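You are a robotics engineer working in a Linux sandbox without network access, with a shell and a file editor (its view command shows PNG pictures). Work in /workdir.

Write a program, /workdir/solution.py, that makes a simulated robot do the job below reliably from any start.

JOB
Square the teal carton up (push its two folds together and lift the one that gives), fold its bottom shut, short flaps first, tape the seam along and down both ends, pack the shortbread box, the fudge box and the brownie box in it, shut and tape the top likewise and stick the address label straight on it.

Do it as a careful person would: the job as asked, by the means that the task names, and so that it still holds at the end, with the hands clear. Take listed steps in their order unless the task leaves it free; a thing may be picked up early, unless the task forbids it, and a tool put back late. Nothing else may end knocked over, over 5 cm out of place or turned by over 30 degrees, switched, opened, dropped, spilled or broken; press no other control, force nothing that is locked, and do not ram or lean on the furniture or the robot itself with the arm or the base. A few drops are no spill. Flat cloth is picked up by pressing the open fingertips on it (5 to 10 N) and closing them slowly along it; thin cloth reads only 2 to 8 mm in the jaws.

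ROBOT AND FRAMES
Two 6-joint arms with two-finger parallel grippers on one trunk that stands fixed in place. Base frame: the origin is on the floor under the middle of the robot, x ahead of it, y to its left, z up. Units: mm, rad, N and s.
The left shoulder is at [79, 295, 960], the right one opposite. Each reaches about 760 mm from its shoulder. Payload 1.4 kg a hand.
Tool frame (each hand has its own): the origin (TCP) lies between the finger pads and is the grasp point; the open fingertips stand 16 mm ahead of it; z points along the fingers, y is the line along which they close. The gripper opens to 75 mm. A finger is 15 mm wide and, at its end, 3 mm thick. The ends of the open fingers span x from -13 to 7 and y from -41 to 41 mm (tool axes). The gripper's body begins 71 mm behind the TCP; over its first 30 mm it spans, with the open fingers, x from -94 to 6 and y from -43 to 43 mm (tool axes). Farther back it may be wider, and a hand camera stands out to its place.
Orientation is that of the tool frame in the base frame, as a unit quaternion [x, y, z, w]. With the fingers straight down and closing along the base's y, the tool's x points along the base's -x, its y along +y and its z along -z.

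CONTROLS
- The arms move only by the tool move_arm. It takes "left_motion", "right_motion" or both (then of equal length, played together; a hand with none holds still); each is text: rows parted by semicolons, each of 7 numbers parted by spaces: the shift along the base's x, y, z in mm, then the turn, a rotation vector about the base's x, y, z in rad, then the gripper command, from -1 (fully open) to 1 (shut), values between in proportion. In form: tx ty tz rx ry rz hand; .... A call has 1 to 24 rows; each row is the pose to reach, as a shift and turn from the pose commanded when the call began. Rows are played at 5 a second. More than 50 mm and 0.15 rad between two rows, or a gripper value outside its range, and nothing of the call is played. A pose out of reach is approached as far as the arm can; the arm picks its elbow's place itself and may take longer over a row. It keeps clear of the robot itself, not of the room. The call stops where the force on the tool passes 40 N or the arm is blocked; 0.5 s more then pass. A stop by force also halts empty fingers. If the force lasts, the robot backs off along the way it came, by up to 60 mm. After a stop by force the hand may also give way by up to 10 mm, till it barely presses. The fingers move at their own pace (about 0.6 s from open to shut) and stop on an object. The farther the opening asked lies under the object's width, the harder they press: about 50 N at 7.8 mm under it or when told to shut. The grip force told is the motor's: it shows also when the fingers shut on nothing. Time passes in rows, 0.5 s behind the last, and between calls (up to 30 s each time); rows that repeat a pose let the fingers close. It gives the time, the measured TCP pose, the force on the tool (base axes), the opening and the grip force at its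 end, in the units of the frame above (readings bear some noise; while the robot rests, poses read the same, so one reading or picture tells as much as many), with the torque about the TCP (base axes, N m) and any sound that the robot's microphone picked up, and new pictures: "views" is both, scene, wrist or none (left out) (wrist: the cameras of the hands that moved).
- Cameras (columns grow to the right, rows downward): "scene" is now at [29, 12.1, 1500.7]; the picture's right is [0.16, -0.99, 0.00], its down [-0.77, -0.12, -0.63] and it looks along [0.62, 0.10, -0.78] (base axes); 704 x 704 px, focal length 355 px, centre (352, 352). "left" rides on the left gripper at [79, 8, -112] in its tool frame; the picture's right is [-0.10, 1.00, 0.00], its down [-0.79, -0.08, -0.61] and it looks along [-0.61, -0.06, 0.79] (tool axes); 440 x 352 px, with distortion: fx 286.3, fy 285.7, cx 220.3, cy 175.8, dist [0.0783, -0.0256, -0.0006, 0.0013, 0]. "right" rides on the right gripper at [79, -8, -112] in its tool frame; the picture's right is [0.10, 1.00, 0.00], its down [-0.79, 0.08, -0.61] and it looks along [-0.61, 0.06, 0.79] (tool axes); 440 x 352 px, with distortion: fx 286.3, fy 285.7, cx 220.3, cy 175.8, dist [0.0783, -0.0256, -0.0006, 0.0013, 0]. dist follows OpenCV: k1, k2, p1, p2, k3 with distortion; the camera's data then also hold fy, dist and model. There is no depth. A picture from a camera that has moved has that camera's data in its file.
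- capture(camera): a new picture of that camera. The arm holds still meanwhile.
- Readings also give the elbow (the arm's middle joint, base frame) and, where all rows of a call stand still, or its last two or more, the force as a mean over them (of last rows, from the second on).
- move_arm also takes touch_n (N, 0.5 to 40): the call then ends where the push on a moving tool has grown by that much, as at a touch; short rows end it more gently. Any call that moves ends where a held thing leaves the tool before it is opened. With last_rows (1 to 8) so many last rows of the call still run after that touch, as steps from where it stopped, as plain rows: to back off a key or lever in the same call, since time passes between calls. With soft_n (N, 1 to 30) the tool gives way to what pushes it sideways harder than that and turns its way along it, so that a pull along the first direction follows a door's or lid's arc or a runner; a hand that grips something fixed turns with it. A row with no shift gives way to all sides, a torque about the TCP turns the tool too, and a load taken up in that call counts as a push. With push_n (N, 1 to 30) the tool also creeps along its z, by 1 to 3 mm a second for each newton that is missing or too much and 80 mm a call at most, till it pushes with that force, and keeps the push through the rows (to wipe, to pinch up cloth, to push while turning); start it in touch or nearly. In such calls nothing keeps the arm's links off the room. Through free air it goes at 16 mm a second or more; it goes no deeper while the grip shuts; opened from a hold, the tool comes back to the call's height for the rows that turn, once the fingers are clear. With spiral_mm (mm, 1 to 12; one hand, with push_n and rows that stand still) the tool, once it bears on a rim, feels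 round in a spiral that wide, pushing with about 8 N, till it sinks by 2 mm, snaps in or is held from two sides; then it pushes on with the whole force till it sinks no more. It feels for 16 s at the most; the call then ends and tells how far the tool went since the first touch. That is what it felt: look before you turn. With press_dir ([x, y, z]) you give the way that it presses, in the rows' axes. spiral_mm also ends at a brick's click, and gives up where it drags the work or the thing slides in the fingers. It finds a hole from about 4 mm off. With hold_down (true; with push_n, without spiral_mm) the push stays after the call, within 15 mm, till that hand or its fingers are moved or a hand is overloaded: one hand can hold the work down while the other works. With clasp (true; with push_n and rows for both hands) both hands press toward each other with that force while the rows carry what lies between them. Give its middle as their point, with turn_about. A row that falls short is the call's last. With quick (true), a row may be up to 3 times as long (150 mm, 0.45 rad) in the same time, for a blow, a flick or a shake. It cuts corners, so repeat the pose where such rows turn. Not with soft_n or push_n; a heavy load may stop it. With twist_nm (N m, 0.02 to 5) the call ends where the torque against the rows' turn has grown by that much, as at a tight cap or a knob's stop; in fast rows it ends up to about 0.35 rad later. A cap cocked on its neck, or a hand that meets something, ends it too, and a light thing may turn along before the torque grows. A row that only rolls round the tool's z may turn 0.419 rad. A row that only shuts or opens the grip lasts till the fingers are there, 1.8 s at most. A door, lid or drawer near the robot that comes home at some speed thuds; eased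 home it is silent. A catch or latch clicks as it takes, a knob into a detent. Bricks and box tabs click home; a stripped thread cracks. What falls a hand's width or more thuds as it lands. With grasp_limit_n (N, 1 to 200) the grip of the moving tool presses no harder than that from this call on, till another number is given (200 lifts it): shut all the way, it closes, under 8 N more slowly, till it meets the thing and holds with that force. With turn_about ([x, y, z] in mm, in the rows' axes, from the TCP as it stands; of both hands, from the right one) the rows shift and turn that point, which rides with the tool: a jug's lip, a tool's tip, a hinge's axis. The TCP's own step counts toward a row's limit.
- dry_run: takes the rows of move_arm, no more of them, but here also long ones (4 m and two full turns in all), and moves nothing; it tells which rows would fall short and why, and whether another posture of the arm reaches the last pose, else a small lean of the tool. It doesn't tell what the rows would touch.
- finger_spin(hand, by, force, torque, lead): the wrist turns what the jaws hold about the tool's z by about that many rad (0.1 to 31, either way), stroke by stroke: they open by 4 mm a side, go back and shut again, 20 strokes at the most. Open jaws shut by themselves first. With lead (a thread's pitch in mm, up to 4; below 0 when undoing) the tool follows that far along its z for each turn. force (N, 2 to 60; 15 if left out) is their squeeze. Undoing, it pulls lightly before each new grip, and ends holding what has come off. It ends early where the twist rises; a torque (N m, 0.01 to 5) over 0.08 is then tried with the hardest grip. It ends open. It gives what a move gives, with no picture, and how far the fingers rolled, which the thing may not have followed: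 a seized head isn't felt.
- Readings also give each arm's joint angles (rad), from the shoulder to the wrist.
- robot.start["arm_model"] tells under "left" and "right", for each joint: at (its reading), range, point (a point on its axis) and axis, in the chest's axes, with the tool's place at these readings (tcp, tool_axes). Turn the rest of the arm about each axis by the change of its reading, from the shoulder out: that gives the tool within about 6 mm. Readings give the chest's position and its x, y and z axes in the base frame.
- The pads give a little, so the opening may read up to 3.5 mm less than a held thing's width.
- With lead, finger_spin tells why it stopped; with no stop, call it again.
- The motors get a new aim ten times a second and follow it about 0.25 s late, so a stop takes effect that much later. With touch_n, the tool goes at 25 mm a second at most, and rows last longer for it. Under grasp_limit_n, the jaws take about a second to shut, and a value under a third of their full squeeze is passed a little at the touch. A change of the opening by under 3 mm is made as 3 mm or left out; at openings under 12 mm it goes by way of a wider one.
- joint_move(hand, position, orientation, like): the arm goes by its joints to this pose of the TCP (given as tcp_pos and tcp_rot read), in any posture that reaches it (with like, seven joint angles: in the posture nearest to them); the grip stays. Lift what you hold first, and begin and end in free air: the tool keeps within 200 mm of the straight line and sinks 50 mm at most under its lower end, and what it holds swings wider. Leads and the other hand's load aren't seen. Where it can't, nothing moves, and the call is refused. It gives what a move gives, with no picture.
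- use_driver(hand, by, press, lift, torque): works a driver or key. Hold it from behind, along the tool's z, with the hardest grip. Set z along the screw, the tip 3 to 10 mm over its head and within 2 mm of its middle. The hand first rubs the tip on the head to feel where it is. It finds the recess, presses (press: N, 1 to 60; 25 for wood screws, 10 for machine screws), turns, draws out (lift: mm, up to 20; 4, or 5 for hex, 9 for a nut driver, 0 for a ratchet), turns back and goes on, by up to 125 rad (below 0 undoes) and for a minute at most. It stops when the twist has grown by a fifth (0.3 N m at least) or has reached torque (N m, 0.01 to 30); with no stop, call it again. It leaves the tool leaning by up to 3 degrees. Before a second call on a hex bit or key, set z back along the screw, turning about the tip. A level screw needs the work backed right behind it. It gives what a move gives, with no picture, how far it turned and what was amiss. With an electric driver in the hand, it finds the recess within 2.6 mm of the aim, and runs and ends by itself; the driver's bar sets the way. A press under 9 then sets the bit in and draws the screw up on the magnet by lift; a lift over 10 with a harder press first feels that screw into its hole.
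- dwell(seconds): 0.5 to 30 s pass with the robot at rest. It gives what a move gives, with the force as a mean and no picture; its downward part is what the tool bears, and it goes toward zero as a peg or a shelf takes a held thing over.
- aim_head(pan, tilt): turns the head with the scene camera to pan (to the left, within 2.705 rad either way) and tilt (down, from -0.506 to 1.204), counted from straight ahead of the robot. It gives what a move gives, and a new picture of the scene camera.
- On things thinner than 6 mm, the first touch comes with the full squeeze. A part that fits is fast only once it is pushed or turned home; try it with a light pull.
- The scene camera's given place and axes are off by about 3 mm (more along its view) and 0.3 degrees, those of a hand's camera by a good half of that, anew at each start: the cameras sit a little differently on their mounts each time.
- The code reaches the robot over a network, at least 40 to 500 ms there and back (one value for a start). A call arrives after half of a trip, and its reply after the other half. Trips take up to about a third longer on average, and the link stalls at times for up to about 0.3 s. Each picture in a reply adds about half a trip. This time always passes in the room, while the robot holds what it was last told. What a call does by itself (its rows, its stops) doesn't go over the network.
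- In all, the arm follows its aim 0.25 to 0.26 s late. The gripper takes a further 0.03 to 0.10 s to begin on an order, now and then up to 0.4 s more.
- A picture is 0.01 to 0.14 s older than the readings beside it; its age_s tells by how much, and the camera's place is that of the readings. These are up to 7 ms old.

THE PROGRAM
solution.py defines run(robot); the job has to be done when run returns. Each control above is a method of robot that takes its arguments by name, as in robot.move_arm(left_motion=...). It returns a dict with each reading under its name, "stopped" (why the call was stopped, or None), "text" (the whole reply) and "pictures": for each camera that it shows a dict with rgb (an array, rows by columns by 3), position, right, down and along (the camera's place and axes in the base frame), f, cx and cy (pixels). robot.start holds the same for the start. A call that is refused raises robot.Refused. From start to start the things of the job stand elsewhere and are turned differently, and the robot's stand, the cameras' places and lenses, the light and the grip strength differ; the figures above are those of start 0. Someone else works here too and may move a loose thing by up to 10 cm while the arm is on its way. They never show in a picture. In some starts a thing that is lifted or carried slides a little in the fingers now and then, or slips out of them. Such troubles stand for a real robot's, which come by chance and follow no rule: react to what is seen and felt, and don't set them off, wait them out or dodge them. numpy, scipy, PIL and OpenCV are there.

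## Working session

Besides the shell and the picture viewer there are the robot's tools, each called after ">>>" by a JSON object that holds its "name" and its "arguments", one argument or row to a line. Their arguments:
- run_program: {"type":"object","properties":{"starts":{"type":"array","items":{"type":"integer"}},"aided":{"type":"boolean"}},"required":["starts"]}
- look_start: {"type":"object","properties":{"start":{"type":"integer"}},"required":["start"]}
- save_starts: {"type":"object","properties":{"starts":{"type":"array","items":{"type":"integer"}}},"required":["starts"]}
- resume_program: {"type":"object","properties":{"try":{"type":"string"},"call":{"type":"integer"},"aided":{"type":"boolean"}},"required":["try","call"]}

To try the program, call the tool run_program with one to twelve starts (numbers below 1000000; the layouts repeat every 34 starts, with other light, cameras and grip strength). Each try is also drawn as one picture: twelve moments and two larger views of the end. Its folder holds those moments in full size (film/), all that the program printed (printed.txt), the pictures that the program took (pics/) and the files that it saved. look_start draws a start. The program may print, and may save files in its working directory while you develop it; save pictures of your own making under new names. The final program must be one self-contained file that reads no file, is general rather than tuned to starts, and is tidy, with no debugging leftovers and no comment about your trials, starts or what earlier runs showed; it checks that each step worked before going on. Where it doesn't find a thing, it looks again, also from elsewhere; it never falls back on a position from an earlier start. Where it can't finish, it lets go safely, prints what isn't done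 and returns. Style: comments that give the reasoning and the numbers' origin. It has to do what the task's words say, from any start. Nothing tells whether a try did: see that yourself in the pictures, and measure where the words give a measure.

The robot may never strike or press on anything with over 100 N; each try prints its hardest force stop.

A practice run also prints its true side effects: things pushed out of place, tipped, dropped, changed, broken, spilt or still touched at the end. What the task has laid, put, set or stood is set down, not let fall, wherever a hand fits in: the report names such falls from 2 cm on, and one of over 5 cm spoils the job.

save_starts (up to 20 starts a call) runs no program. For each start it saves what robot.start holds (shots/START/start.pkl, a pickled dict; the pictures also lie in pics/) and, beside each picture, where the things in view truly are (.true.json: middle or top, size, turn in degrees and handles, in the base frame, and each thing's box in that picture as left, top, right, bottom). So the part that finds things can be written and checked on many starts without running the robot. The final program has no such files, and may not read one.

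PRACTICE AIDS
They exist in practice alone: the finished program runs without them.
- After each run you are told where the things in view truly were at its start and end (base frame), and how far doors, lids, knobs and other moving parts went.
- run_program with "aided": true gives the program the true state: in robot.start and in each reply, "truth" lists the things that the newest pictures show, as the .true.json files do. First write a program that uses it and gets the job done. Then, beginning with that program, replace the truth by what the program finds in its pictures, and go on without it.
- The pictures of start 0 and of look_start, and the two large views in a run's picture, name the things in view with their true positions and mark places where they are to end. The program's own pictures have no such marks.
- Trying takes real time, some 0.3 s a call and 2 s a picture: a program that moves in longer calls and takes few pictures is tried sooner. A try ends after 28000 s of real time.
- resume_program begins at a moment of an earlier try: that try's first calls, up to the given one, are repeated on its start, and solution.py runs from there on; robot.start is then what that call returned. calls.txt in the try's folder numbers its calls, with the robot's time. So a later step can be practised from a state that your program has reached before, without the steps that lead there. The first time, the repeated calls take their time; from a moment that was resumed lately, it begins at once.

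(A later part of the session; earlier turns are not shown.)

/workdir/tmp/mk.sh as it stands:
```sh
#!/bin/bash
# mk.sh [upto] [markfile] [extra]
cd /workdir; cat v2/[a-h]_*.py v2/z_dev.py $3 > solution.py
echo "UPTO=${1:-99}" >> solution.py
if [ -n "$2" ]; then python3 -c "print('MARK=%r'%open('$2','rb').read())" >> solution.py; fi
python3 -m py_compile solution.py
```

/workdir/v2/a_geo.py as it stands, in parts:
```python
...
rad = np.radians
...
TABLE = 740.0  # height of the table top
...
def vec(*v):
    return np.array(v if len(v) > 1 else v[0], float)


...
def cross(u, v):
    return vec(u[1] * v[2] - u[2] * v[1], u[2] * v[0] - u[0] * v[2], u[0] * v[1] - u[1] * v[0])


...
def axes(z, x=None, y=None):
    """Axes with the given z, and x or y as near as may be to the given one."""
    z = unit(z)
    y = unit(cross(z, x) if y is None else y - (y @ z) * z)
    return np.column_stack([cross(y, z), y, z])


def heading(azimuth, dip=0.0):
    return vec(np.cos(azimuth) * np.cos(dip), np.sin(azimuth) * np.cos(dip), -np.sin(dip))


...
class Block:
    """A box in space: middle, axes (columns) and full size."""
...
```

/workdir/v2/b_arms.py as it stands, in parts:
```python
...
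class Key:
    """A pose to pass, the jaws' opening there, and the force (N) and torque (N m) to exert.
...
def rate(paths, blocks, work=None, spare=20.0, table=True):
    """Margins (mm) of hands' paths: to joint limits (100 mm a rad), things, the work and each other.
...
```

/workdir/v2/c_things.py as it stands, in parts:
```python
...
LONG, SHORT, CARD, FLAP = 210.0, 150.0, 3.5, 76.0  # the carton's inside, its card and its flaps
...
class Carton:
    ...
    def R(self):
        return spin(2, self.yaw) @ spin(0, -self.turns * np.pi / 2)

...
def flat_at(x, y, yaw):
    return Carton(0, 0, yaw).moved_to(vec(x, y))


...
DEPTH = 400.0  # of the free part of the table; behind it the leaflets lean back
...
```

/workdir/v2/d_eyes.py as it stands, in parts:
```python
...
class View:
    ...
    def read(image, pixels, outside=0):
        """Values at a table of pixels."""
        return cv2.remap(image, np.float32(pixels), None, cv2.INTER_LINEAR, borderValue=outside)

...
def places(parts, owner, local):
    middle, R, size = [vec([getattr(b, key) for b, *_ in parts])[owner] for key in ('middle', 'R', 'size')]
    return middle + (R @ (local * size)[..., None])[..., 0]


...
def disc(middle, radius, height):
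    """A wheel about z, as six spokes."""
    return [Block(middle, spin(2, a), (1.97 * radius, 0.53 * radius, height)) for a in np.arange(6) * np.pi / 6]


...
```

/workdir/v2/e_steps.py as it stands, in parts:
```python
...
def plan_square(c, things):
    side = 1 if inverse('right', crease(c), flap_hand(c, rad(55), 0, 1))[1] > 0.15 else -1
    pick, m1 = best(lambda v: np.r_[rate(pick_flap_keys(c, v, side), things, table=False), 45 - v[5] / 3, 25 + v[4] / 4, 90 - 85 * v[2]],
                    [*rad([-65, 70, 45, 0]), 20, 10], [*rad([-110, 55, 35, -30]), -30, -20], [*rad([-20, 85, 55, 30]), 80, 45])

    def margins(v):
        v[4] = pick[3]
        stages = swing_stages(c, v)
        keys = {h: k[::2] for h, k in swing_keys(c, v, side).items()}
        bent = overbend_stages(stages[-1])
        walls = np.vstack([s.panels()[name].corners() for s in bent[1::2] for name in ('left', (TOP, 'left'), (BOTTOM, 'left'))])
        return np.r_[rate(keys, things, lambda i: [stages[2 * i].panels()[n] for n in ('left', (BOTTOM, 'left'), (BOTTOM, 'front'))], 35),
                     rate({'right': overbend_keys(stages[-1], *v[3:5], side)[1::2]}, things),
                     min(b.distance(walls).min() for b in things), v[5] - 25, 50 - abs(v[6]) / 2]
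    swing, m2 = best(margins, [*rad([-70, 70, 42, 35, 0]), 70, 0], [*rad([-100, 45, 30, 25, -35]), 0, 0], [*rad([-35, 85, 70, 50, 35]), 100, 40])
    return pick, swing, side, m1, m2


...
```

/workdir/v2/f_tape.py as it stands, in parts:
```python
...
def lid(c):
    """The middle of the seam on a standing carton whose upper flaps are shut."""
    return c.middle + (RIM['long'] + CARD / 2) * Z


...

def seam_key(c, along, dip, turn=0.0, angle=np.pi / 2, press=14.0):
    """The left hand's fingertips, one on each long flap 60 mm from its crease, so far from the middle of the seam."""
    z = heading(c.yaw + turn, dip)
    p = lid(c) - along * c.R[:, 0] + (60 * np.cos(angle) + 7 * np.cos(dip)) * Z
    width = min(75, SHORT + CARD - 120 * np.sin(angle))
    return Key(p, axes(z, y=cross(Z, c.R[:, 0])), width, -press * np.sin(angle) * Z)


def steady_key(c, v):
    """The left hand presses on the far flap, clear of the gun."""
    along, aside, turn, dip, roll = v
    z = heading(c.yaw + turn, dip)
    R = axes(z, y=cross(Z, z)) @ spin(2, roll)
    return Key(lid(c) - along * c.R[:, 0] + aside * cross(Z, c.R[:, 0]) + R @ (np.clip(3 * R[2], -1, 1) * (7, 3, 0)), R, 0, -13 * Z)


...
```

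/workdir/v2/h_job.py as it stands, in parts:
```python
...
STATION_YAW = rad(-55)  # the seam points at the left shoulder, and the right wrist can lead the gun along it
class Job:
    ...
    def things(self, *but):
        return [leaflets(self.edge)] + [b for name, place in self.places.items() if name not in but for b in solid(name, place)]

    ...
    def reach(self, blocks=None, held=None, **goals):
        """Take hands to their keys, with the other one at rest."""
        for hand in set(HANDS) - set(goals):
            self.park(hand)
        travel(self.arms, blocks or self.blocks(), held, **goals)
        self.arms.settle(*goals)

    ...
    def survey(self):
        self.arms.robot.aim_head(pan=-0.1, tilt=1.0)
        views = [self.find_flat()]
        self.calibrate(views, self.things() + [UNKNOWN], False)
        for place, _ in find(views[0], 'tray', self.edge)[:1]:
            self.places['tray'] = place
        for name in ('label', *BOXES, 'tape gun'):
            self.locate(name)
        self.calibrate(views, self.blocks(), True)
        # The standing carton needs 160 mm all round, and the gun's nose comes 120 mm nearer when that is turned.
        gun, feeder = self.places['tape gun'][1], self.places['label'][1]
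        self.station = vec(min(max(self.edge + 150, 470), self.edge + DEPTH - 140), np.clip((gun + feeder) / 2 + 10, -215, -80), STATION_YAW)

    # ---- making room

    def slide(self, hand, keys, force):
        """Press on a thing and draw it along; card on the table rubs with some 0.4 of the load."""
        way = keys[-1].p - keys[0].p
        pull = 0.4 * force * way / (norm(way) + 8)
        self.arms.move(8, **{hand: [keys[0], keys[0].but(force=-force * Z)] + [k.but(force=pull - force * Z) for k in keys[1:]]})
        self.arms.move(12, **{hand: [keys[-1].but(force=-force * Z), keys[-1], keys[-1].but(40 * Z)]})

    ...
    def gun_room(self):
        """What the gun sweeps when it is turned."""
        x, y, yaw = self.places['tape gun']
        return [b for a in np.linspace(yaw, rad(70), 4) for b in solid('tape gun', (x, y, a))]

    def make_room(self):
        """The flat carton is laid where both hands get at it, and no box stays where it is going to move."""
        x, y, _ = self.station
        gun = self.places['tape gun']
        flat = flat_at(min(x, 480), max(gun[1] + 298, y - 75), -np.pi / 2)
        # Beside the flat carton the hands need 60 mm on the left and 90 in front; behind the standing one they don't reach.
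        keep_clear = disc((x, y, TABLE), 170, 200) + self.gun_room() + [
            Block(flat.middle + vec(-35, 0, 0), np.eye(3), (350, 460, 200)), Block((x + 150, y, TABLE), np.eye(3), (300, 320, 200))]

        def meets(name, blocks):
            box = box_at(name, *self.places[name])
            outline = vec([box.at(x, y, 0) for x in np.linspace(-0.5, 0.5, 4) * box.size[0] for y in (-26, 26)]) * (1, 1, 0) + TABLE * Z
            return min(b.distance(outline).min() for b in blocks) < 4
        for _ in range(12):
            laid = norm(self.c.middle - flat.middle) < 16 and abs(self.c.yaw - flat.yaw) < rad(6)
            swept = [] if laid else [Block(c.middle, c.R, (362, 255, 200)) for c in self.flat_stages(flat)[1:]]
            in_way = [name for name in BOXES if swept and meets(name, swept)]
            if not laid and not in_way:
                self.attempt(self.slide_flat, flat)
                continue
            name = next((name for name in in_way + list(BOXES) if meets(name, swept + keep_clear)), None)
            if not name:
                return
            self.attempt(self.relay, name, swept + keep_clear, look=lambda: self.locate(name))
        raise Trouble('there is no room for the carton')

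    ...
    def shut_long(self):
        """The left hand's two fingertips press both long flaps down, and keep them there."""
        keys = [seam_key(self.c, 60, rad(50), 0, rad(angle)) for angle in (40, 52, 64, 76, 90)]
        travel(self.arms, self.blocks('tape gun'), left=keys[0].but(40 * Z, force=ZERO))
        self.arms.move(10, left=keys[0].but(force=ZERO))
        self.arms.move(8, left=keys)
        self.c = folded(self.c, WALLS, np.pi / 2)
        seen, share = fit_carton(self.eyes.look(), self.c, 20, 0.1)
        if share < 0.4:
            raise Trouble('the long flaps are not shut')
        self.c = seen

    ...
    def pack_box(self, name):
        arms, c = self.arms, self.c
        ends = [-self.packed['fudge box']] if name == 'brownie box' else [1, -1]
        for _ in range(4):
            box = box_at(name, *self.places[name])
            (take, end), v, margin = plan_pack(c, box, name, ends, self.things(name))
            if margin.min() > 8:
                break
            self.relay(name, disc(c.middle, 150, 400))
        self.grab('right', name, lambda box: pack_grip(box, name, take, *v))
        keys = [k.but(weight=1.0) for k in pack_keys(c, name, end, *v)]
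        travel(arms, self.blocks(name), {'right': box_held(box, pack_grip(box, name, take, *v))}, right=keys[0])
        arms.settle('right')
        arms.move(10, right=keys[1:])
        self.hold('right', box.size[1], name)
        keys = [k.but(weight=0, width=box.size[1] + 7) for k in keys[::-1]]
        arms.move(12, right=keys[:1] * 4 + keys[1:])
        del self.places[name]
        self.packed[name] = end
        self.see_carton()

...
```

```bash
cd /workdir; pkill -f sweep.py; python3 - <<'E'
s=open('v2/h_job.py').read()
a=s.index("        # The standing carton needs 160 mm"); b=s.index("    # ---- making room")
s=s[:a]+'''        # Both arms reach best at (470, -130). The standing carton needs 160 mm all round, more toward the gun's nose.
        x, y = min(max(self.edge + 145, 470), self.edge + DEPTH - 140), min(-130, self.places['label'][1] - 205)
        self.station = vec(x, max(y, self.places['tape gun'][1] + 300), STATION_YAW)

'''+s[b:]
s=s.replace("flat = flat_at(min(x, 480), max(gun[1] + 298, y - 75), -np.pi / 2)","flat = flat_at(min(x, 475), max(gun[1] + 290, y - 75), -np.pi / 2)")
s=s.replace('''        # Beside the flat carton the hands need 60 mm on the left and 90 in front; behind the standing one they don't reach.
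        keep_clear = disc((x, y, TABLE), 170, 200) + self.gun_room() + [
            Block(flat.middle + vec(-35, 0, 0), np.eye(3), (350, 460, 200)), Block((x + 150, y, TABLE), np.eye(3), (300, 320, 200))]
''','''        # The hands need room to the left of the flat carton and in front of it; behind the standing one they don't reach.
        zones = (flat.middle, (270, 425, 200)), (flat.middle - 150 * X, (130, 220, 200)), ((x + 150, y, TABLE), (300, 320, 200))
        keep_clear = disc((x, y, TABLE), 165, 200) + self.gun_room() + [Block(middle, np.eye(3), size) for middle, size in zones]
''')
s=s.replace("keys = [seam_key(self.c, 60, rad(50), 0, rad(angle)) for angle in (40, 52, 64, 76, 90)]","keys = plan_seam(self.c, self.things('tape gun'))")
s=s.replace("if margin.min() > 8:","if margin.min() > 5:")
open('v2/h_job.py','w').write(s)
s=open('v2/f_tape.py').read()
a=s.index('def seam_key('); b=s.index('def steady_key(')
s=s[:a]+'''def seam_key(c, dip, angle):
    """The left hand's fingertips, one on each long flap 60 mm from its crease, near the left end."""
    p = lid(c) - 60 * c.R[:, 0] + (60 * np.cos(angle) + 7 * np.cos(dip)) * Z
    width = min(75, SHORT + CARD - 120 * np.sin(angle))
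    return Key(p, axes(heading(c.yaw, dip), y=cross(Z, c.R[:, 0])), width, -14 * np.sin(angle) * Z)


def plan_seam(c, things):
    def keys(dip):
        return [seam_key(c, dip, angle) for angle in rad([40, 52, 64, 76, 90])]
    return keys(max(rad([50, 46, 42, 38, 34]), key=lambda dip: 20 * dip + min(15, rate({'left': keys(dip)}, things).min())))


'''+s[b:]
open('v2/f_tape.py','w').write(s)
s=open('v2/e_steps.py').read()
s=s.replace("[*rad([-110, 55, 35, -30]), -30, -20]","[*rad([-110, 42, 35, -30]), -30, -20]").replace("45 - v[5] / 3, 25 + v[4] / 4, 90 - 85 * v[2]]","45 - v[5] / 3, 25 + v[4] / 4, 90 - 85 * v[2], 30 * v[1]]").replace("[*rad([-100, 45, 30, 25, -35]), 0, 0]","[*rad([-100, 38, 28, 25, -35]), 0, 0]")
open('v2/e_steps.py','w').write(s)
E
tmp/mk.sh 4; export OMP_NUM_THREADS=1 OPENBLAS_NUM_THREADS=1; nohup python3 tmp/sweep.py 5 12 23 31 6 8 3 7 0 30 26 9 2 4 19 24 > tmp/sw0.txt 2>&1 &
```

```text
(no output)
```

>>> {"name": "run_program", "arguments": {
  "starts": [24,11,8,13],
  "aided": true
}}

```text
start 24: the program ran to its end; ended at 270 s after 103 calls; force stops 0; side effects: none; picture: runs/076_start24/film.png
truly, at the start (base frame, mm): teal carton middle [475.0, -55.0, 742.0], turned -90.0 degrees; shortbread box middle [335.0, 226.0, 759.0], turned 105.0 degrees; teal carton inside top [430.0, -55.0, 818.0], turned -90.0 degrees; fudge box middle [483.0, 241.0, 756.0], turned 157.0 degrees; brownie box middle [641.0, -105.0, 758.0], turned -86.0 degrees; address label middle [593.0, 195.0, 815.0], turned -90.0 degrees; teal carton back bottom flap middle [386.0, -205.0, 751.0], turned to 0.0 degrees (shut 90.0, open 0.0); teal carton front bottom flap middle [386.0, -55.0, 742.0], turned to 0.0 degrees (shut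 90.0, open 0.0); teal carton left bottom flap middle [390.0, -25.0, 748.0], turned to 0.0 degrees (shut 90.0, open 0.0); teal carton back wall middle [475.0, -205.0, 751.0], turned to 178.0 degrees (shut 90.0, open 0.0); swirl lollipop middle [448.0, 408.0, 779.0], turned -90.0 degrees; peppermint stick middle [401.0, 408.0, 772.0], turned 0.0 degrees; teal carton left wall middle [475.0, -25.0, 748.0], turned to 2.0 degrees (shut 90.0, open 0.0); teal carton back top flap middle [564.0, -205.0, 751.0], turned to 0.0 degrees (shut 90.0, open 0.0); green-dotted tree biscuit middle [555.0, 386.0, 783.0], turned 0.0 degrees; label feeder middle [631.0, 195.0, 777.0], turned -90.0 degrees
truly, at the end (base frame, mm): teal carton middle [466.0, -55.0, 742.0], turned -91.0 degrees; shortbread box middle [335.0, 226.0, 759.0], turned 105.0 degrees; fudge box middle [483.0, 241.0, 756.0], turned 157.0 degrees; brownie box middle [453.0, 147.0, 758.0], turned 102.0 degrees; address label middle [593.0, 195.0, 815.0], turned -90.0 degrees; teal carton left wall middle [467.0, -25.0, 748.0], turned to 2.0 degrees (shut 90.0, open 0.0); teal carton left top flap middle [552.0, -26.0, 748.0], turned to 0.0 degrees (shut 90.0, open 0.0); teal carton front top flap middle [555.0, -56.0, 742.0], turned to 0.0 degrees (shut 90.0, open 0.0); teal carton back bottom flap middle [375.0, -203.0, 751.0], turned to 0.0 degrees (shut 90.0, open 0.0); teal carton front bottom flap middle [377.0, -54.0, 742.0], turned to 0.0 degrees (shut 90.0, open 0.0); teal carton left bottom flap middle [382.0, -24.0, 748.0], turned to 0.0 degrees (shut 90.0, open 0.0); teal carton back wall middle [464.0, -205.0, 751.0], turned to 178.0 degrees (shut 90.0, open 0.0); teal carton back top flap middle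 [553.0, -206.0, 751.0], turned to 0.0 degrees (shut 90.0, open 0.0); label feeder middle [631.0, 195.0, 777.0], turned -90.0 degrees; carton leaflet middle [789.0, -80.0, 873.0], turned -90.0 degrees
truly, parts that move: teal carton back bottom flap turns from 90 (shut) to 0 (open) degrees: 0 at the start, 0 to 0 on the way, 0 at the end; teal carton front bottom flap turns from 90 (shut) to 0 (open) degrees: 0 at the start, 0 to 0 on the way, 0 at the end; teal carton left bottom flap turns from 90 (shut) to 0 (open) degrees: 0 at the start, 0 to 0 on the way, 0 at the end; teal carton back wall turns from 90 (shut) to 0 (open) degrees: 178 at the start, 178 to 178 on the way, 178 at the end; teal carton left wall turns from 90 (shut) to 0 (open) degrees: 2 at the start, 2 to 2 on the way, 2 at the end; teal carton back top flap turns from 90 (shut) to 0 (open) degrees: 0 at the start, 0 to 0 on the way, 0 at the end; teal carton left top flap turns from 90 (shut) to 0 (open) degrees: 0 at the start, 0 to 0 on the way, 0 at the end; teal carton front top flap turns from 90 (shut) to 0 (open) degrees: 0 at the start, 0 to 0 on the way, 0 at the end
trying again: the brownie box has moved
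TROUBLE Trouble('the carton has moved') [('square', 1912), ('carton_unmoved', 1733)]
1:76 2:100

start 11: the program ran to its end; ended at 320 s after 124 calls; force stops 0; side effects: oc carton left is still touched; oc carton back bottom is still touched; picture: runs/076_start11/film.png
truly, at the start (base frame, mm): teal carton middle [329.0, -72.0, 742.0], turned -82.0 degrees; shortbread box middle [334.0, 248.0, 759.0], turned 162.0 degrees; teal carton inside top [285.0, -78.0, 818.0], turned -82.0 degrees; fudge box middle [319.0, 116.0, 756.0], turned -28.0 degrees; brownie box middle [558.0, 38.0, 758.0], turned -93.0 degrees; address label middle [509.0, 215.0, 815.0], turned -81.0 degrees; swirl lollipop middle [348.0, 468.0, 779.0], turned -90.0 degrees; swirl lollipop middle [348.0, 408.0, 779.0], turned -90.0 degrees; peppermint stick middle [301.0, 408.0, 772.0], turned 0.0 degrees; gingerbread roof middle [455.0, 474.0, 792.0], turned 0.0 degrees; gingerbread roof middle [455.0, 430.0, 792.0], turned 0.0 degrees; biscuit holder middle [410.0, 408.0, 755.0], turned -90.0 degrees; teal carton left bottom flap middle [241.0, -54.0, 748.0], turned to 0.0 degrees (shut 90.0, open 0.0); green-dotted tree biscuit middle [455.0, 386.0, 783.0], turned 0.0 degrees; teal carton front bottom flap middle [242.0, -84.0, 742.0], turned to 0.0 degrees (shut 90.0, open 0.0); grooved board middle [430.0, 680.0, 748.0], turned -90.0 degrees
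truly, at the end (base frame, mm): teal carton middle [467.0, -27.0, 742.0], turned -80.0 degrees; shortbread box middle [334.0, 248.0, 759.0], turned 162.0 degrees; fudge box middle [291.0, 155.0, 756.0], turned -41.0 degrees; address label middle [509.0, 215.0, 815.0], turned -81.0 degrees; teal carton left wall middle [462.0, 3.0, 748.0], turned to 2.0 degrees (shut 90.0, open 0.0); teal carton back bottom flap middle [408.0, -188.0, 768.0], turned to -27.4 degrees (shut 90.0, open 0.0); teal carton left top flap middle [546.0, 17.0, 748.0], turned to 0.3 degrees (shut 90.0, open 0.0); teal carton front top flap middle [555.0, -12.0, 742.0], turned to 0.0 degrees (shut 90.0, open 0.0); teal carton right bottom flap middle [413.0, -218.0, 744.0], turned to -0.1 degrees (shut 90.0, open 0.0); teal carton left bottom flap middle [378.0, -11.0, 748.0], turned to 0.0 degrees (shut 90.0, open 0.0); teal carton back wall middle [492.0, -174.0, 751.0], turned to 178.0 degrees (shut 90.0, open 0.0); teal carton front bottom flap middle [379.0, -41.0, 742.0], turned to 0.0 degrees (shut 90.0, open 0.0); teal carton back top flap middle [579.0, -160.0, 752.0], turned to -2.1 degrees (shut 90.0, open 0.0); red tape gun middle [394.0, -379.0, 769.0], turned 1.0 degrees; label feeder middle [546.0, 221.0, 777.0], turned -81.0 degrees; carton leaflet middle [719.0, -98.0, 873.0], turned -88.0 degrees
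truly, parts that move: teal carton left bottom flap turns from 90 (shut) to 0 (open) degrees: 0 at the start, 0 to 0 on the way, 0 at the end; teal carton front bottom flap turns from 90 (shut) to 0 (open) degrees: 0 at the start, 0 to 0 on the way, 0 at the end; teal carton left wall turns from 90 (shut) to 0 (open) degrees: 2 at the start, 2 to 2 on the way, 2 at the end; teal carton left top flap turns from 90 (shut) to 0 (open) degrees: 0 at the start, 0 to 0.3 on the way, 0.3 at the end; teal carton front top flap turns from 90 (shut) to 0 (open) degrees: 0 at the start, 0 to 0 on the way, 0 at the end; teal carton back wall turns from 90 (shut) to 0 (open) degrees: 178 at the start, 178 to 178 on the way, 178 at the end; teal carton back bottom flap turns from 90 (shut) to 0 (open) degrees: 0 at the start, -39.1 to 0.6 on the way, -27.4 at the end; teal carton back top flap turns from 90 (shut) to 0 (open) degrees: 0 at the start, -2.1 to 0 on the way, -2.1 at the end
TROUBLE Trouble('the flap is not in the jaws') [('square', 1913), ('take_flap', 1904), ('hold', 1676)]
1:71 2:104

start 8: the program ran to its end; ended at 527 s after 187 calls; force stops 1, the hardest at 40 N; side effects: none; picture: runs/076_start8/film.png
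truly, at the start (base frame, mm): shortbread box middle [404.0, 90.0, 759.0], turned 107.0 degrees; teal carton inside top [480.0, -155.0, 818.0], turned -90.0 degrees; fudge box middle [537.0, 12.0, 756.0], turned 176.0 degrees; brownie box middle [710.0, -120.0, 758.0], turned -90.0 degrees; address label middle [643.0, 95.0, 815.0], turned -90.0 degrees; teal carton back bottom flap middle [436.0, -305.0, 751.0], turned to 0.0 degrees (shut 90.0, open 0.0); teal carton front bottom flap middle [436.0, -155.0, 742.0], turned to 0.0 degrees (shut 90.0, open 0.0); teal carton left bottom flap middle [440.0, -125.0, 748.0], turned to 0.0 degrees (shut 90.0, open 0.0); swirl lollipop middle [498.0, 368.0, 779.0], turned -90.0 degrees; peppermint stick middle [451.0, 308.0, 772.0], turned 0.0 degrees; swirl lollipop middle [498.0, 308.0, 779.0], turned -90.0 degrees; teal carton back wall middle [525.0, -305.0, 751.0], turned to 178.0 degrees (shut 90.0, open 0.0); teal carton left wall middle [525.0, -125.0, 748.0], turned to 2.0 degrees (shut 90.0, open 0.0); gingerbread roof middle [605.0, 374.0, 792.0], turned 0.0 degrees; biscuit holder middle [560.0, 308.0, 755.0], turned -90.0 degrees; teal carton back top flap middle [614.0, -305.0, 751.0], turned to 0.0 degrees (shut 90.0, open 0.0)
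truly, at the end (base frame, mm): teal carton middle [490.0, -131.0, 742.0], turned -90.0 degrees; shortbread box middle [425.0, 105.0, 759.0], turned 161.0 degrees; brownie box middle [711.0, -120.0, 758.0], turned -90.0 degrees; teal carton left top flap middle [574.0, -100.0, 748.0], turned to 0.0 degrees (shut 90.0, open 0.0); teal carton front top flap middle [579.0, -130.0, 742.0], turned to 0.0 degrees (shut 90.0, open 0.0); teal carton left wall middle [490.0, -101.0, 748.0], turned to 2.0 degrees (shut 90.0, open 0.0); teal carton back top flap middle [580.0, -280.0, 751.0], turned to 0.0 degrees (shut 90.0, open 0.0); carton leaflet middle [839.0, -180.0, 873.0], turned -90.0 degrees; teal carton back wall middle [491.0, -281.0, 751.0], turned to 178.0 degrees (shut 90.0, open 0.0); teal carton left bottom flap middle [405.0, -101.0, 748.0], turned to 0.0 degrees (shut 90.0, open 0.0); teal carton front bottom flap middle [401.0, -132.0, 742.0], turned to 0.0 degrees (shut 90.0, open 0.0); label feeder middle [681.0, 95.0, 777.0], turned -90.0 degrees; red-dotted tree biscuit middle [605.0, 242.0, 779.0], turned 0.0 degrees
truly, parts that move: teal carton back bottom flap turns from 90 (shut) to 0 (open) degrees: 0 at the start, 0 to 0 on the way, 0 at the end; teal carton front bottom flap turns from 90 (shut) to 0 (open) degrees: 0 at the start, 0 to 0 on the way, 0 at the end; teal carton left bottom flap turns from 90 (shut) to 0 (open) degrees: 0 at the start, 0 to 0 on the way, 0 at the end; teal carton back wall turns from 90 (shut) to 0 (open) degrees: 178 at the start, 178 to 178 on the way, 178 at the end; teal carton left wall turns from 90 (shut) to 0 (open) degrees: 2 at the start, 2 to 2 on the way, 2 at the end; teal carton back top flap turns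 from 90 (shut) to 0 (open) degrees: 0 at the start, 0 to 0 on the way, 0 at the end; teal carton left top flap turns from 90 (shut) to 0 (open) degrees: 0 at the start, 0 to 0 on the way, 0 at the end; teal carton front top flap turns from 90 (shut) to 0 (open) degrees: 0 at the start, 0 to 0 on the way, 0 at the end
trying again: stopped in row 4 (left hand): the held thing left the tool; the commanded pose is now the measured one
trying again: stopped in row 15 (right hand): the force on the tool passed its limit at 40 N (the readings are from after the stop); the commanded pose is now the measured one
TROUBLE Trouble('there is no room for the carton') [('make_room', 1861)]
1:76

start 13: the program ran to its end; ended at 384 s after 219 calls; force stops 0; side effects: none; picture: runs/076_start13/film.png
truly, at the start (base frame, mm): teal carton middle [375.0, -205.0, 742.0], turned -90.0 degrees; shortbread box middle [329.0, 86.0, 759.0], turned -27.0 degrees; teal carton inside top [330.0, -205.0, 818.0], turned -90.0 degrees; fudge box middle [404.0, -41.0, 756.0], turned -17.0 degrees; brownie box middle [560.0, -170.0, 758.0], turned -90.0 degrees; address label middle [493.0, 45.0, 815.0], turned -90.0 degrees; teal carton front bottom flap middle [286.0, -205.0, 742.0], turned to 0.0 degrees (shut 90.0, open 0.0); teal carton left bottom flap middle [290.0, -175.0, 748.0], turned to 0.0 degrees (shut 90.0, open 0.0); teal carton left wall middle [375.0, -175.0, 748.0], turned to 2.0 degrees (shut 90.0, open 0.0); teal carton back bottom flap middle [286.0, -355.0, 751.0], turned to 0.0 degrees (shut 90.0, open 0.0); teal carton back wall middle [375.0, -355.0, 751.0], turned to 178.0 degrees (shut 90.0, open 0.0); swirl lollipop middle [348.0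, 258.0, 779.0], turned -90.0 degrees; peppermint stick middle [301.0, 258.0, 772.0], turned 0.0 degrees; teal carton left top flap middle [460.0, -175.0, 748.0], turned to 0.0 degrees (shut 90.0, open 0.0); teal carton front top flap middle [464.0, -205.0, 742.0], turned to 0.0 degrees (shut 90.0, open 0.0); red-dotted tree biscuit middle [455.0, 192.0, 779.0], turned 0.0 degrees
truly, at the end (base frame, mm): teal carton middle [375.0, -205.0, 742.0], turned -90.0 degrees; fudge box middle [404.0, -41.0, 756.0], turned -17.0 degrees; brownie box middle [560.0, -170.0, 758.0], turned -90.0 degrees; address label middle [493.0, 45.0, 815.0], turned -90.0 degrees; label feeder middle [531.0, 45.0, 777.0], turned -90.0 degrees; red-dotted tree biscuit middle [455.0, 192.0, 779.0], turned 0.0 degrees; biscuit holder middle [410.0, 258.0, 755.0], turned -90.0 degrees; teal carton left top flap middle [460.0, -175.0, 748.0], turned to 0.0 degrees (shut 90.0, open 0.0); teal carton left wall middle [375.0, -175.0, 748.0], turned to 2.0 degrees (shut 90.0, open 0.0); teal carton front top flap middle [464.0, -205.0, 742.0], turned to 0.0 degrees (shut 90.0, open 0.0); red tape gun middle [404.0, -578.0, 769.0], turned 5.0 degrees; carton leaflet middle [689.0, -230.0, 873.0], turned -90.0 degrees
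truly, parts that move: teal carton front bottom flap turns from 90 (shut) to 0 (open) degrees: 0 at the start, 0 to 0 on the way, 0 at the end; teal carton left bottom flap turns from 90 (shut) to 0 (open) degrees: 0 at the start, 0 to 0 on the way, 0 at the end; teal carton left wall turns from 90 (shut) to 0 (open) degrees: 2 at the start, 2 to 2 on the way, 2 at the end; teal carton back bottom flap turns from 90 (shut) to 0 (open) degrees: 0 at the start, 0 to 0 on the way, 0 at the end; teal carton back wall turns from 90 (shut) to 0 (open) degrees: 178 at the start, 178 to 178 on the way, 178 at the end; teal carton left top flap turns from 90 (shut) to 0 (open) degrees: 0 at the start, 0 to 0 on the way, 0 at the end; teal carton front top flap turns from 90 (shut) to 0 (open) degrees: 0 at the start, 0 to 0 on the way, 0 at the end; teal carton back top flap turns from 90 (shut) to 0 (open) degrees: 0 at the start, 0 to 0 on the way, 0 at the end
trying again: the label was not found
trying again: the label was not found
TROUBLE Trouble('the label was not found') [('survey', 1765), ('locate', 1707)]
```

```bash
cd /workdir; cut -c1-200 runs/076_start24/log.txt | grep -v "  fit"; echo; cut -c1-200 runs/076_start11/log.txt | grep -v "  fit" | sed -n '2,99p' | grep -v "^[0-9]* locate" ; echo; grep -v "  fit" runs/076_start8/log.txt | cut -c1-150 | sed -n '9,52p' | grep -v carton; head -12 runs/076_start13/log.txt | cut -c1-180
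```

```text
0 ===== 0 look the table over 0.0
28   carton 12 0.97 468,-132 y-90 t0 s2 f0,0,0,0 true 468,-132 y-90 t0 s2 f0,0,0,0
28 calib 467,-140 y-91 t0 s2 f0,0,0,0 true 467,-140 y-91 t0 s2 f0,0,0,0 100,100,99,100,99,100,100,100,100 [ 0.9 -0.1 -0.6] [-0.1  0.5  0.4 -0.2 -1.5 -3.6] [-1.  -0.7  0.9  1.5 -0.4 -1. ]
31 locate label 586,188,-1 true 593,195,815,0
36 locate shortbread box 333,219,-77 true 335,226,759,105,0
41 locate fudge box 481,234,-24 true 483,241,756,157,0
45 locate brownie box 650,-116,-87 true 641,-105,758,-86,0
49 locate tape gun 506,-440,3 true 510,-428,769,5
76   carton 12 0.99 468,-137 y-90 t0 s2 f0,0,0,0 true 476,-130 y-90 t0 s2 f0,0,0,0
76 calib 467,-141 y-91 t0 s2 f0,0,0,0 true 473,-130 y-91 t0 s2 f0,0,0,0 100,100,100,100,99,100,100,100,100,100,100,85,100,100,100,98,94 [ 1.  -0.1 -0.5] [-0.3  0.3  0.5 -0.3 -1.5 -3.4] [-1.2 -0.9  1.4
76 ===== 1 make room 191.3
76 RELAY brownie box
76    plan_relay (20, 'right', 1, [-15.95, -0.85, -0.38, 0.08], '428,120,758')
78 again right brownie box 642,-109,-87 true 641,-105,758,-86,0
80   hold brownie box 51.8
81   hold brownie box 51.8
83   hold brownie box 51.2
85 PRINT trying again: the brownie box has moved
85 LET_GO
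91 locate brownie box 413,122,-1 true 416,128,758,-179,0
91 RELAY brownie box
91    plan_relay (56, 'left', -1, [-3.13, -0.1, 0.0, 0.0], '448,140,758')
93 again left brownie box 411,123,0 true 416,128,758,-179,0
95   hold brownie box 51.2
96   hold brownie box 51.2
98   hold brownie box 51.2
100 again left brownie box 451,137,-80 true 453,147,758,102,0
100 ===== 2 square the carton up 254.5
100    plan_square ('29,27,25,51,29,85,24,41,22,24,22', '52,31,46,27,106,65,94,58,46,78,44,85,92,147,98,84,75,44')
102   carton 12 0.91 456,-139 y-91 t0 s2 f0,0,0,0 true 465,-130 y-91 t0 s2 f0,0,0,0
102 PRINT TROUBLE Trouble('the carton has moved') [('square', 1912), ('carton_unmoved', 1733)]
102 PRINT 1:76 2:100

26   carton 12 1.00 340,-146 y-81 t0 s2 f0,0,0,0 true 340,-146 y-81 t0 s2 f0,0,0,0
26 calib 335,-145 y-82 t0 s2 f0,0,0,0 true 340,-146 y-82 t0 s2 f0,0,0,0 100,74,100,97,97,100,69,100,100 [-0.   0.9 -1.1] [ 0.1  0.3  0.6  1.9  1.1 -0.6] [-0.3  0.4  0.5  0.2  0.6  0.1]
71   carton 12 1.00 336,-145 y-81 t0 s2 f0,0,0,0 true 340,-146 y-81 t0 s2 f0,0,0,0
71 calib 332,-145 y-81 t0 s2 f0,0,0,0 true 340,-146 y-81 t0 s2 f0,0,0,0 100,98,100,99,97,100,100,100,100,100,98,100,100,100,100,96,100 [ 0.1  1.4 -1.4] [ 0.3 -0.   0.8  2.1  0.7 -0.6] [0.  0.1 0.5 0.7
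71 ===== 1 make room 182.1
71 RELAY fudge box
71    plan_relay (84, 'left', -1, [0.02, -0.05, 0.0, 0.0], '278,156,756')
73 again left fudge box 309,118,-27 true 319,116,756,-28,0
75   hold fudge box 47.0
76   hold fudge box 47.0
78   hold fudge box 47.0
80 again left fudge box 280,156,-41 true 291,155,756,-41,0
80 RELAY brownie box
80    plan_relay (11, 'right', -1, [-6.52, -0.7, -0.38, -0.08], '378,156,758')
84 again right brownie box 551,43,87 true 558,38,758,-93,0
86   hold brownie box 52.6
87   hold brownie box 52.6
89   hold brownie box 51.8
91 again right brownie box 379,159,4 true 385,154,758,-178,0
91 SLIDE_FLAT
93   carton 12 1.00 334,-146 y-81 t0 s2 f0,0,0,0 true 340,-146 y-82 t0 s2 f0,0,0,0
98   carton 30 1.00 437,-105 y-87 t0 s2 f0,0,0,0 true 445,-106 y-87 t0 s2 f0,0,0,0
98 SLIDE_FLAT
100   carton 12 0.96 438,-106 y-87 t0 s2 f0,0,0,0 true 445,-106 y-87 t0 s2 f0,0,0,0
104   carton 30 0.99 444,-100 y-87 t0 s2 f0,0,0,0 true 452,-101 y-87 t0 s2 f0,0,0,0
104 ===== 2 square the carton up 274.1
104    plan_square ('58,43,34,58,23,84,27,31,20,16,37', '67,28,51,23,110,62,67,57,44,78,42,80,69,146,99,34,75,50')
107   carton 12 0.91 443,-102 y-88 t0 s2 f0,0,0,0 true 452,-101 y-88 t0 s2 f0,0,0,0
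107 TAKE_FLAP
119   hold flap 5.0
123   hold flap 9.8
123 PRINT TROUBLE Trouble('the flap is not in the jaws') [('square', 1913), ('take_flap', 1904), ('hold', 1676)]
123 PRINT 1:71 2:104

76 calib 522,-238 y-91 t0 s2 f0,0,0,0 true 524,-230 y-91 t0 s2 f0,0,0,0 100,100,100,100,100,98,100,100,91,100,97,97,100,100,100,99,100 [ 0.6  0.1 -0.4
76 ===== 1 make room 205.9
76 RELAY fudge box
76    plan_relay (77, 'right', -1, [-6.38, -0.58, 0.0, 0.0], '404,-480,756')
78 again right fudge box 525,5,-5 true 537,12,756,176,0
80   hold fudge box 46.8
81   hold fudge box 46.8
83   hold fudge box 46.8
85 again right fudge box 419,-478,0 true 423,-468,756,-179,0
85 SLIDE_FLAT
91 SLIDE_FLAT
97 SLIDE_FLAT
103 SLIDE_FLAT
109 RELAY shortbread box
109    plan_relay (77, 'left', -1, [-0.52, -0.1, 0.0, 0.0], '424,100,759')
112 again left shortbread box 404,86,-74 true 404,90,759,107,0
114   hold shortbread box 49.3
115    ! stopped in row 4 (left hand): the held thing left the tool; the commanded pose is now the measured one
115 PRINT trying again: stopped in row 4 (left hand): the held thing left the tool; the commanded pose is now the measured one
115 LET_GO
120 locate shortbread box 401,86,-73 true 400,91,759,107,0
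120 RELAY shortbread box
120    plan_relay (77, 'left', -1, [-3.13, -0.1, 0.0, 0.0], '424,100,759')
122 again left shortbread box 401,89,-74 true 400,91,759,107,0
124   hold shortbread box 49.3
125   hold shortbread box 49.3
127   hold shortbread box 49.3
129 again left shortbread box 428,101,-20 true 425,105,759,161,0
129 RELAY brownie box
129    plan_relay None
129 DRAW_NEARER brownie box
132 again right brownie box 710,-133,-91 true 710,-120,758,-90,0
138 locate brownie box 709,-131,-91 true 710,-120,758,-90,0
138 RELAY brownie box
138    plan_relay None
0 ===== 0 look the table over 0.0
28   carton 12 1.00 370,-273 y-90 t0 s2 f0,0,0,0 true 375,-280 y-90 t0 s2 f0,0,0,0
28 calib 367,-281 y-90 t0 s2 f0,0,0,0 true 375,-280 y-90 t0 s2 f0,0,0,0 100,100,100,75,99,100,89,100,100 [ 1.   0.2 -0.9] [ 0.2  0.3  1.   1.   0.9 -0.4] [-0.3  0.2  0.2  0.8 -0.  
31   fit left 30 485,49,0 0.43 0.82
33   fit left 30 509,79,0 0.51 0.88
35   fit left 30 484,49,0 0.53 0.82
37   fit left 30 509,79,0 0.33 0.90
39   fit left 30 483,49,0 0.52 0.83
41   fit left 30 509,79,0 0.47 0.89
43   fit left 30 483,48,0 0.47 0.83
45   fit left 30 510,79,1 0.48 0.89
47   fit left 30 484,49,0 0.50 0.83
```

```bash
cd /workdir; ls; wc -l v2/*.py; cat tmp/sw0.txt | tail -60; cat tmp/mk.sh
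```

```text
__pycache__
pics
runs
shots
solution.py
src
start0
tmp
v2
v2_old
   195 v2/a_geo.py
   317 v2/b_arms.py
    37 v2/c1.py
   132 v2/c_things.py
   392 v2/d_eyes.py
   288 v2/e_steps.py
   181 v2/f_tape.py
   109 v2/g_pack.py
   603 v2/h_job.py
     5 v2/r1.py
    17 v2/r2.py
     6 v2/r3.py
    11 v2/r4.py
    20 v2/r5.py
    12 v2/r6.py
    12 v2/r7.py
    20 v2/r8.py
    15 v2/r9.py
    83 v2/x_dev.py
   130 v2/y1.py
    90 v2/y2.py
    97 v2/z_dev.py
  2772 total
5 e340 y-205 485,-130 | fR>400,-549:84 pres39 pres22 bR>480,-469:6 | | | FAIL a pose is out of the right arm's reach [('tape', 2125), ('attempt', 60), ('take_gun', 2047), ('reach', 1650), ('travel', 510), ('move', 313)] 292s/22s
12 e340 y-205 485,-185 | sR>400,-569:67 pres39 pres24 bR>380,31:55 | squa-1 | | FAIL a pose is out of the right arm's reach [('tape', 2125), ('attempt', 60), ('take_gun', 2047), ('reach', 1650), ('travel', 510), ('move', 313)] 280s/22s
23 e340 y-205 485,-130 | sR>400,-529:69 fR>400,111:86 pres39 pres21 pres25 bR>500,91:-3 | squa11 | | FAIL a pose is out of the right arm's reach [('tape', 2125), ('attempt', 60), ('take_gun', 2047), ('reach', 1650), ('travel', 510), ('move', 313)] 319s/27s
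31 e290 y-205 470,-149 | pres39 fR>350,-525:77 bR>490,75:36 | squa7 | shor2 | | | pack-42 sR>410,-405:90 pack-9 bR>410,-425:64 FAIL no clear way for the arm [('pack', 2180), ('attempt', 60), ('pack_box', 2164), ('relay', 1822), ('grab', 1806), ('reach', 1650)] 497s/33s
6 e290 y-155 470,-130 | pres39 sL>370,113:78 pres25 bR>330,-467:38 | | | | | pack-125 fL>370,113:75 | | | | pres25 | ok 877s/47s
8 e340 y-155 485,-130 | pres39 fR>400,-493:56 pres20 bR>500,87:-5 | | | | | pack5 pack-23 bL>420,107:90 | shor0 | | | labe11 pres24 | ok 881s/44s
3 e190 y-205 450,-160 | fR>250,-530:64 pres32 bR>370,70:34 pres39 sL>270,10:82 | squa2 | shor3 | | | pack2 bL>330,50:90 | bend5 | | | pres24 | ok 899s/52s
7 e290 y-205 470,-160 | sL>350,86:80 pres39 fR>350,-534:89 pres27 bR>470,66:26 | squa8 | shor2 | | | pack-12 bR>390,-434:70 | | | | labe11 pres22 | ok 900s/49s
0 e340 y-55 485,-124 | pres39 | | | | | pack-98 sR>400,-464:90 pack-68 fL>400,116:83 pack-65 bL>420,96:90 | shor0 | | | labe4 pres24 | ok 884s/50s
30 e340 y-55 485,-130 | pres39 pres18 bL>400,124:31 | | | | | pack-38 sR>400,-416:84 pack-138 fL>380,-316:46 | shor0 | | | pres24 | ok 883s/49s
26 e240 y-5 470,-78 | bL>280,-318:55 pres39 | | | | | pack-45 sR>300,-178:80 pack-3 fL>340,142:90 | bend5 | | | labe11 pres29 | ok 873s/49s
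9 e190 y-105 450,-130 | pres32 bR>250,-410:43 pres39 sL>270,130:79 | | | | | pack-2 fL>350,130:90 | bend5 | | | pres26 | ok 867s/51s
2 e240 y-55 470,-130 | bL>280,-359:14 pres39 sL>280,41:73 | | | | | pack-27 fL>360,121:90 | | | | labe11 pres25 | ok 856s/44s
4 e240 y-55 470,-115 | bR>280,-375:60 pres39 | | shor1 | | | pack-95 sL>320,145:90 pack-102 fR>380,125:87 | bend9 | | | pres26 | ok 870s/44s
19 e290 y-55 470,-130 | fR>330,-410:74 pres22 bL>430,130:8 | | shor2 | | | pack-108 sR>370,-310:59 pack-6 bL>390,110:90 | | | | pres25 | ok 890s/47s
24 e290 y-55 470,-130 | bR>450,127:16 | | shor2 | | | pack-24 sR>370,-373:90 pack-222 fL>350,67:83 pack-10 bL>370,107:90 | | | | pres25 | ok 876s/43s
#!/bin/bash
# mk.sh [upto] [markfile] [extra]
cd /workdir; cat v2/[a-h]_*.py v2/z_dev.py $3 > solution.py
echo "UPTO=${1:-99}" >> solution.py
if [ -n "$2" ]; then python3 -c "print('MARK=%r'%open('$2','rb').read())" >> solution.py; fi
python3 -m py_compile solution.py
```

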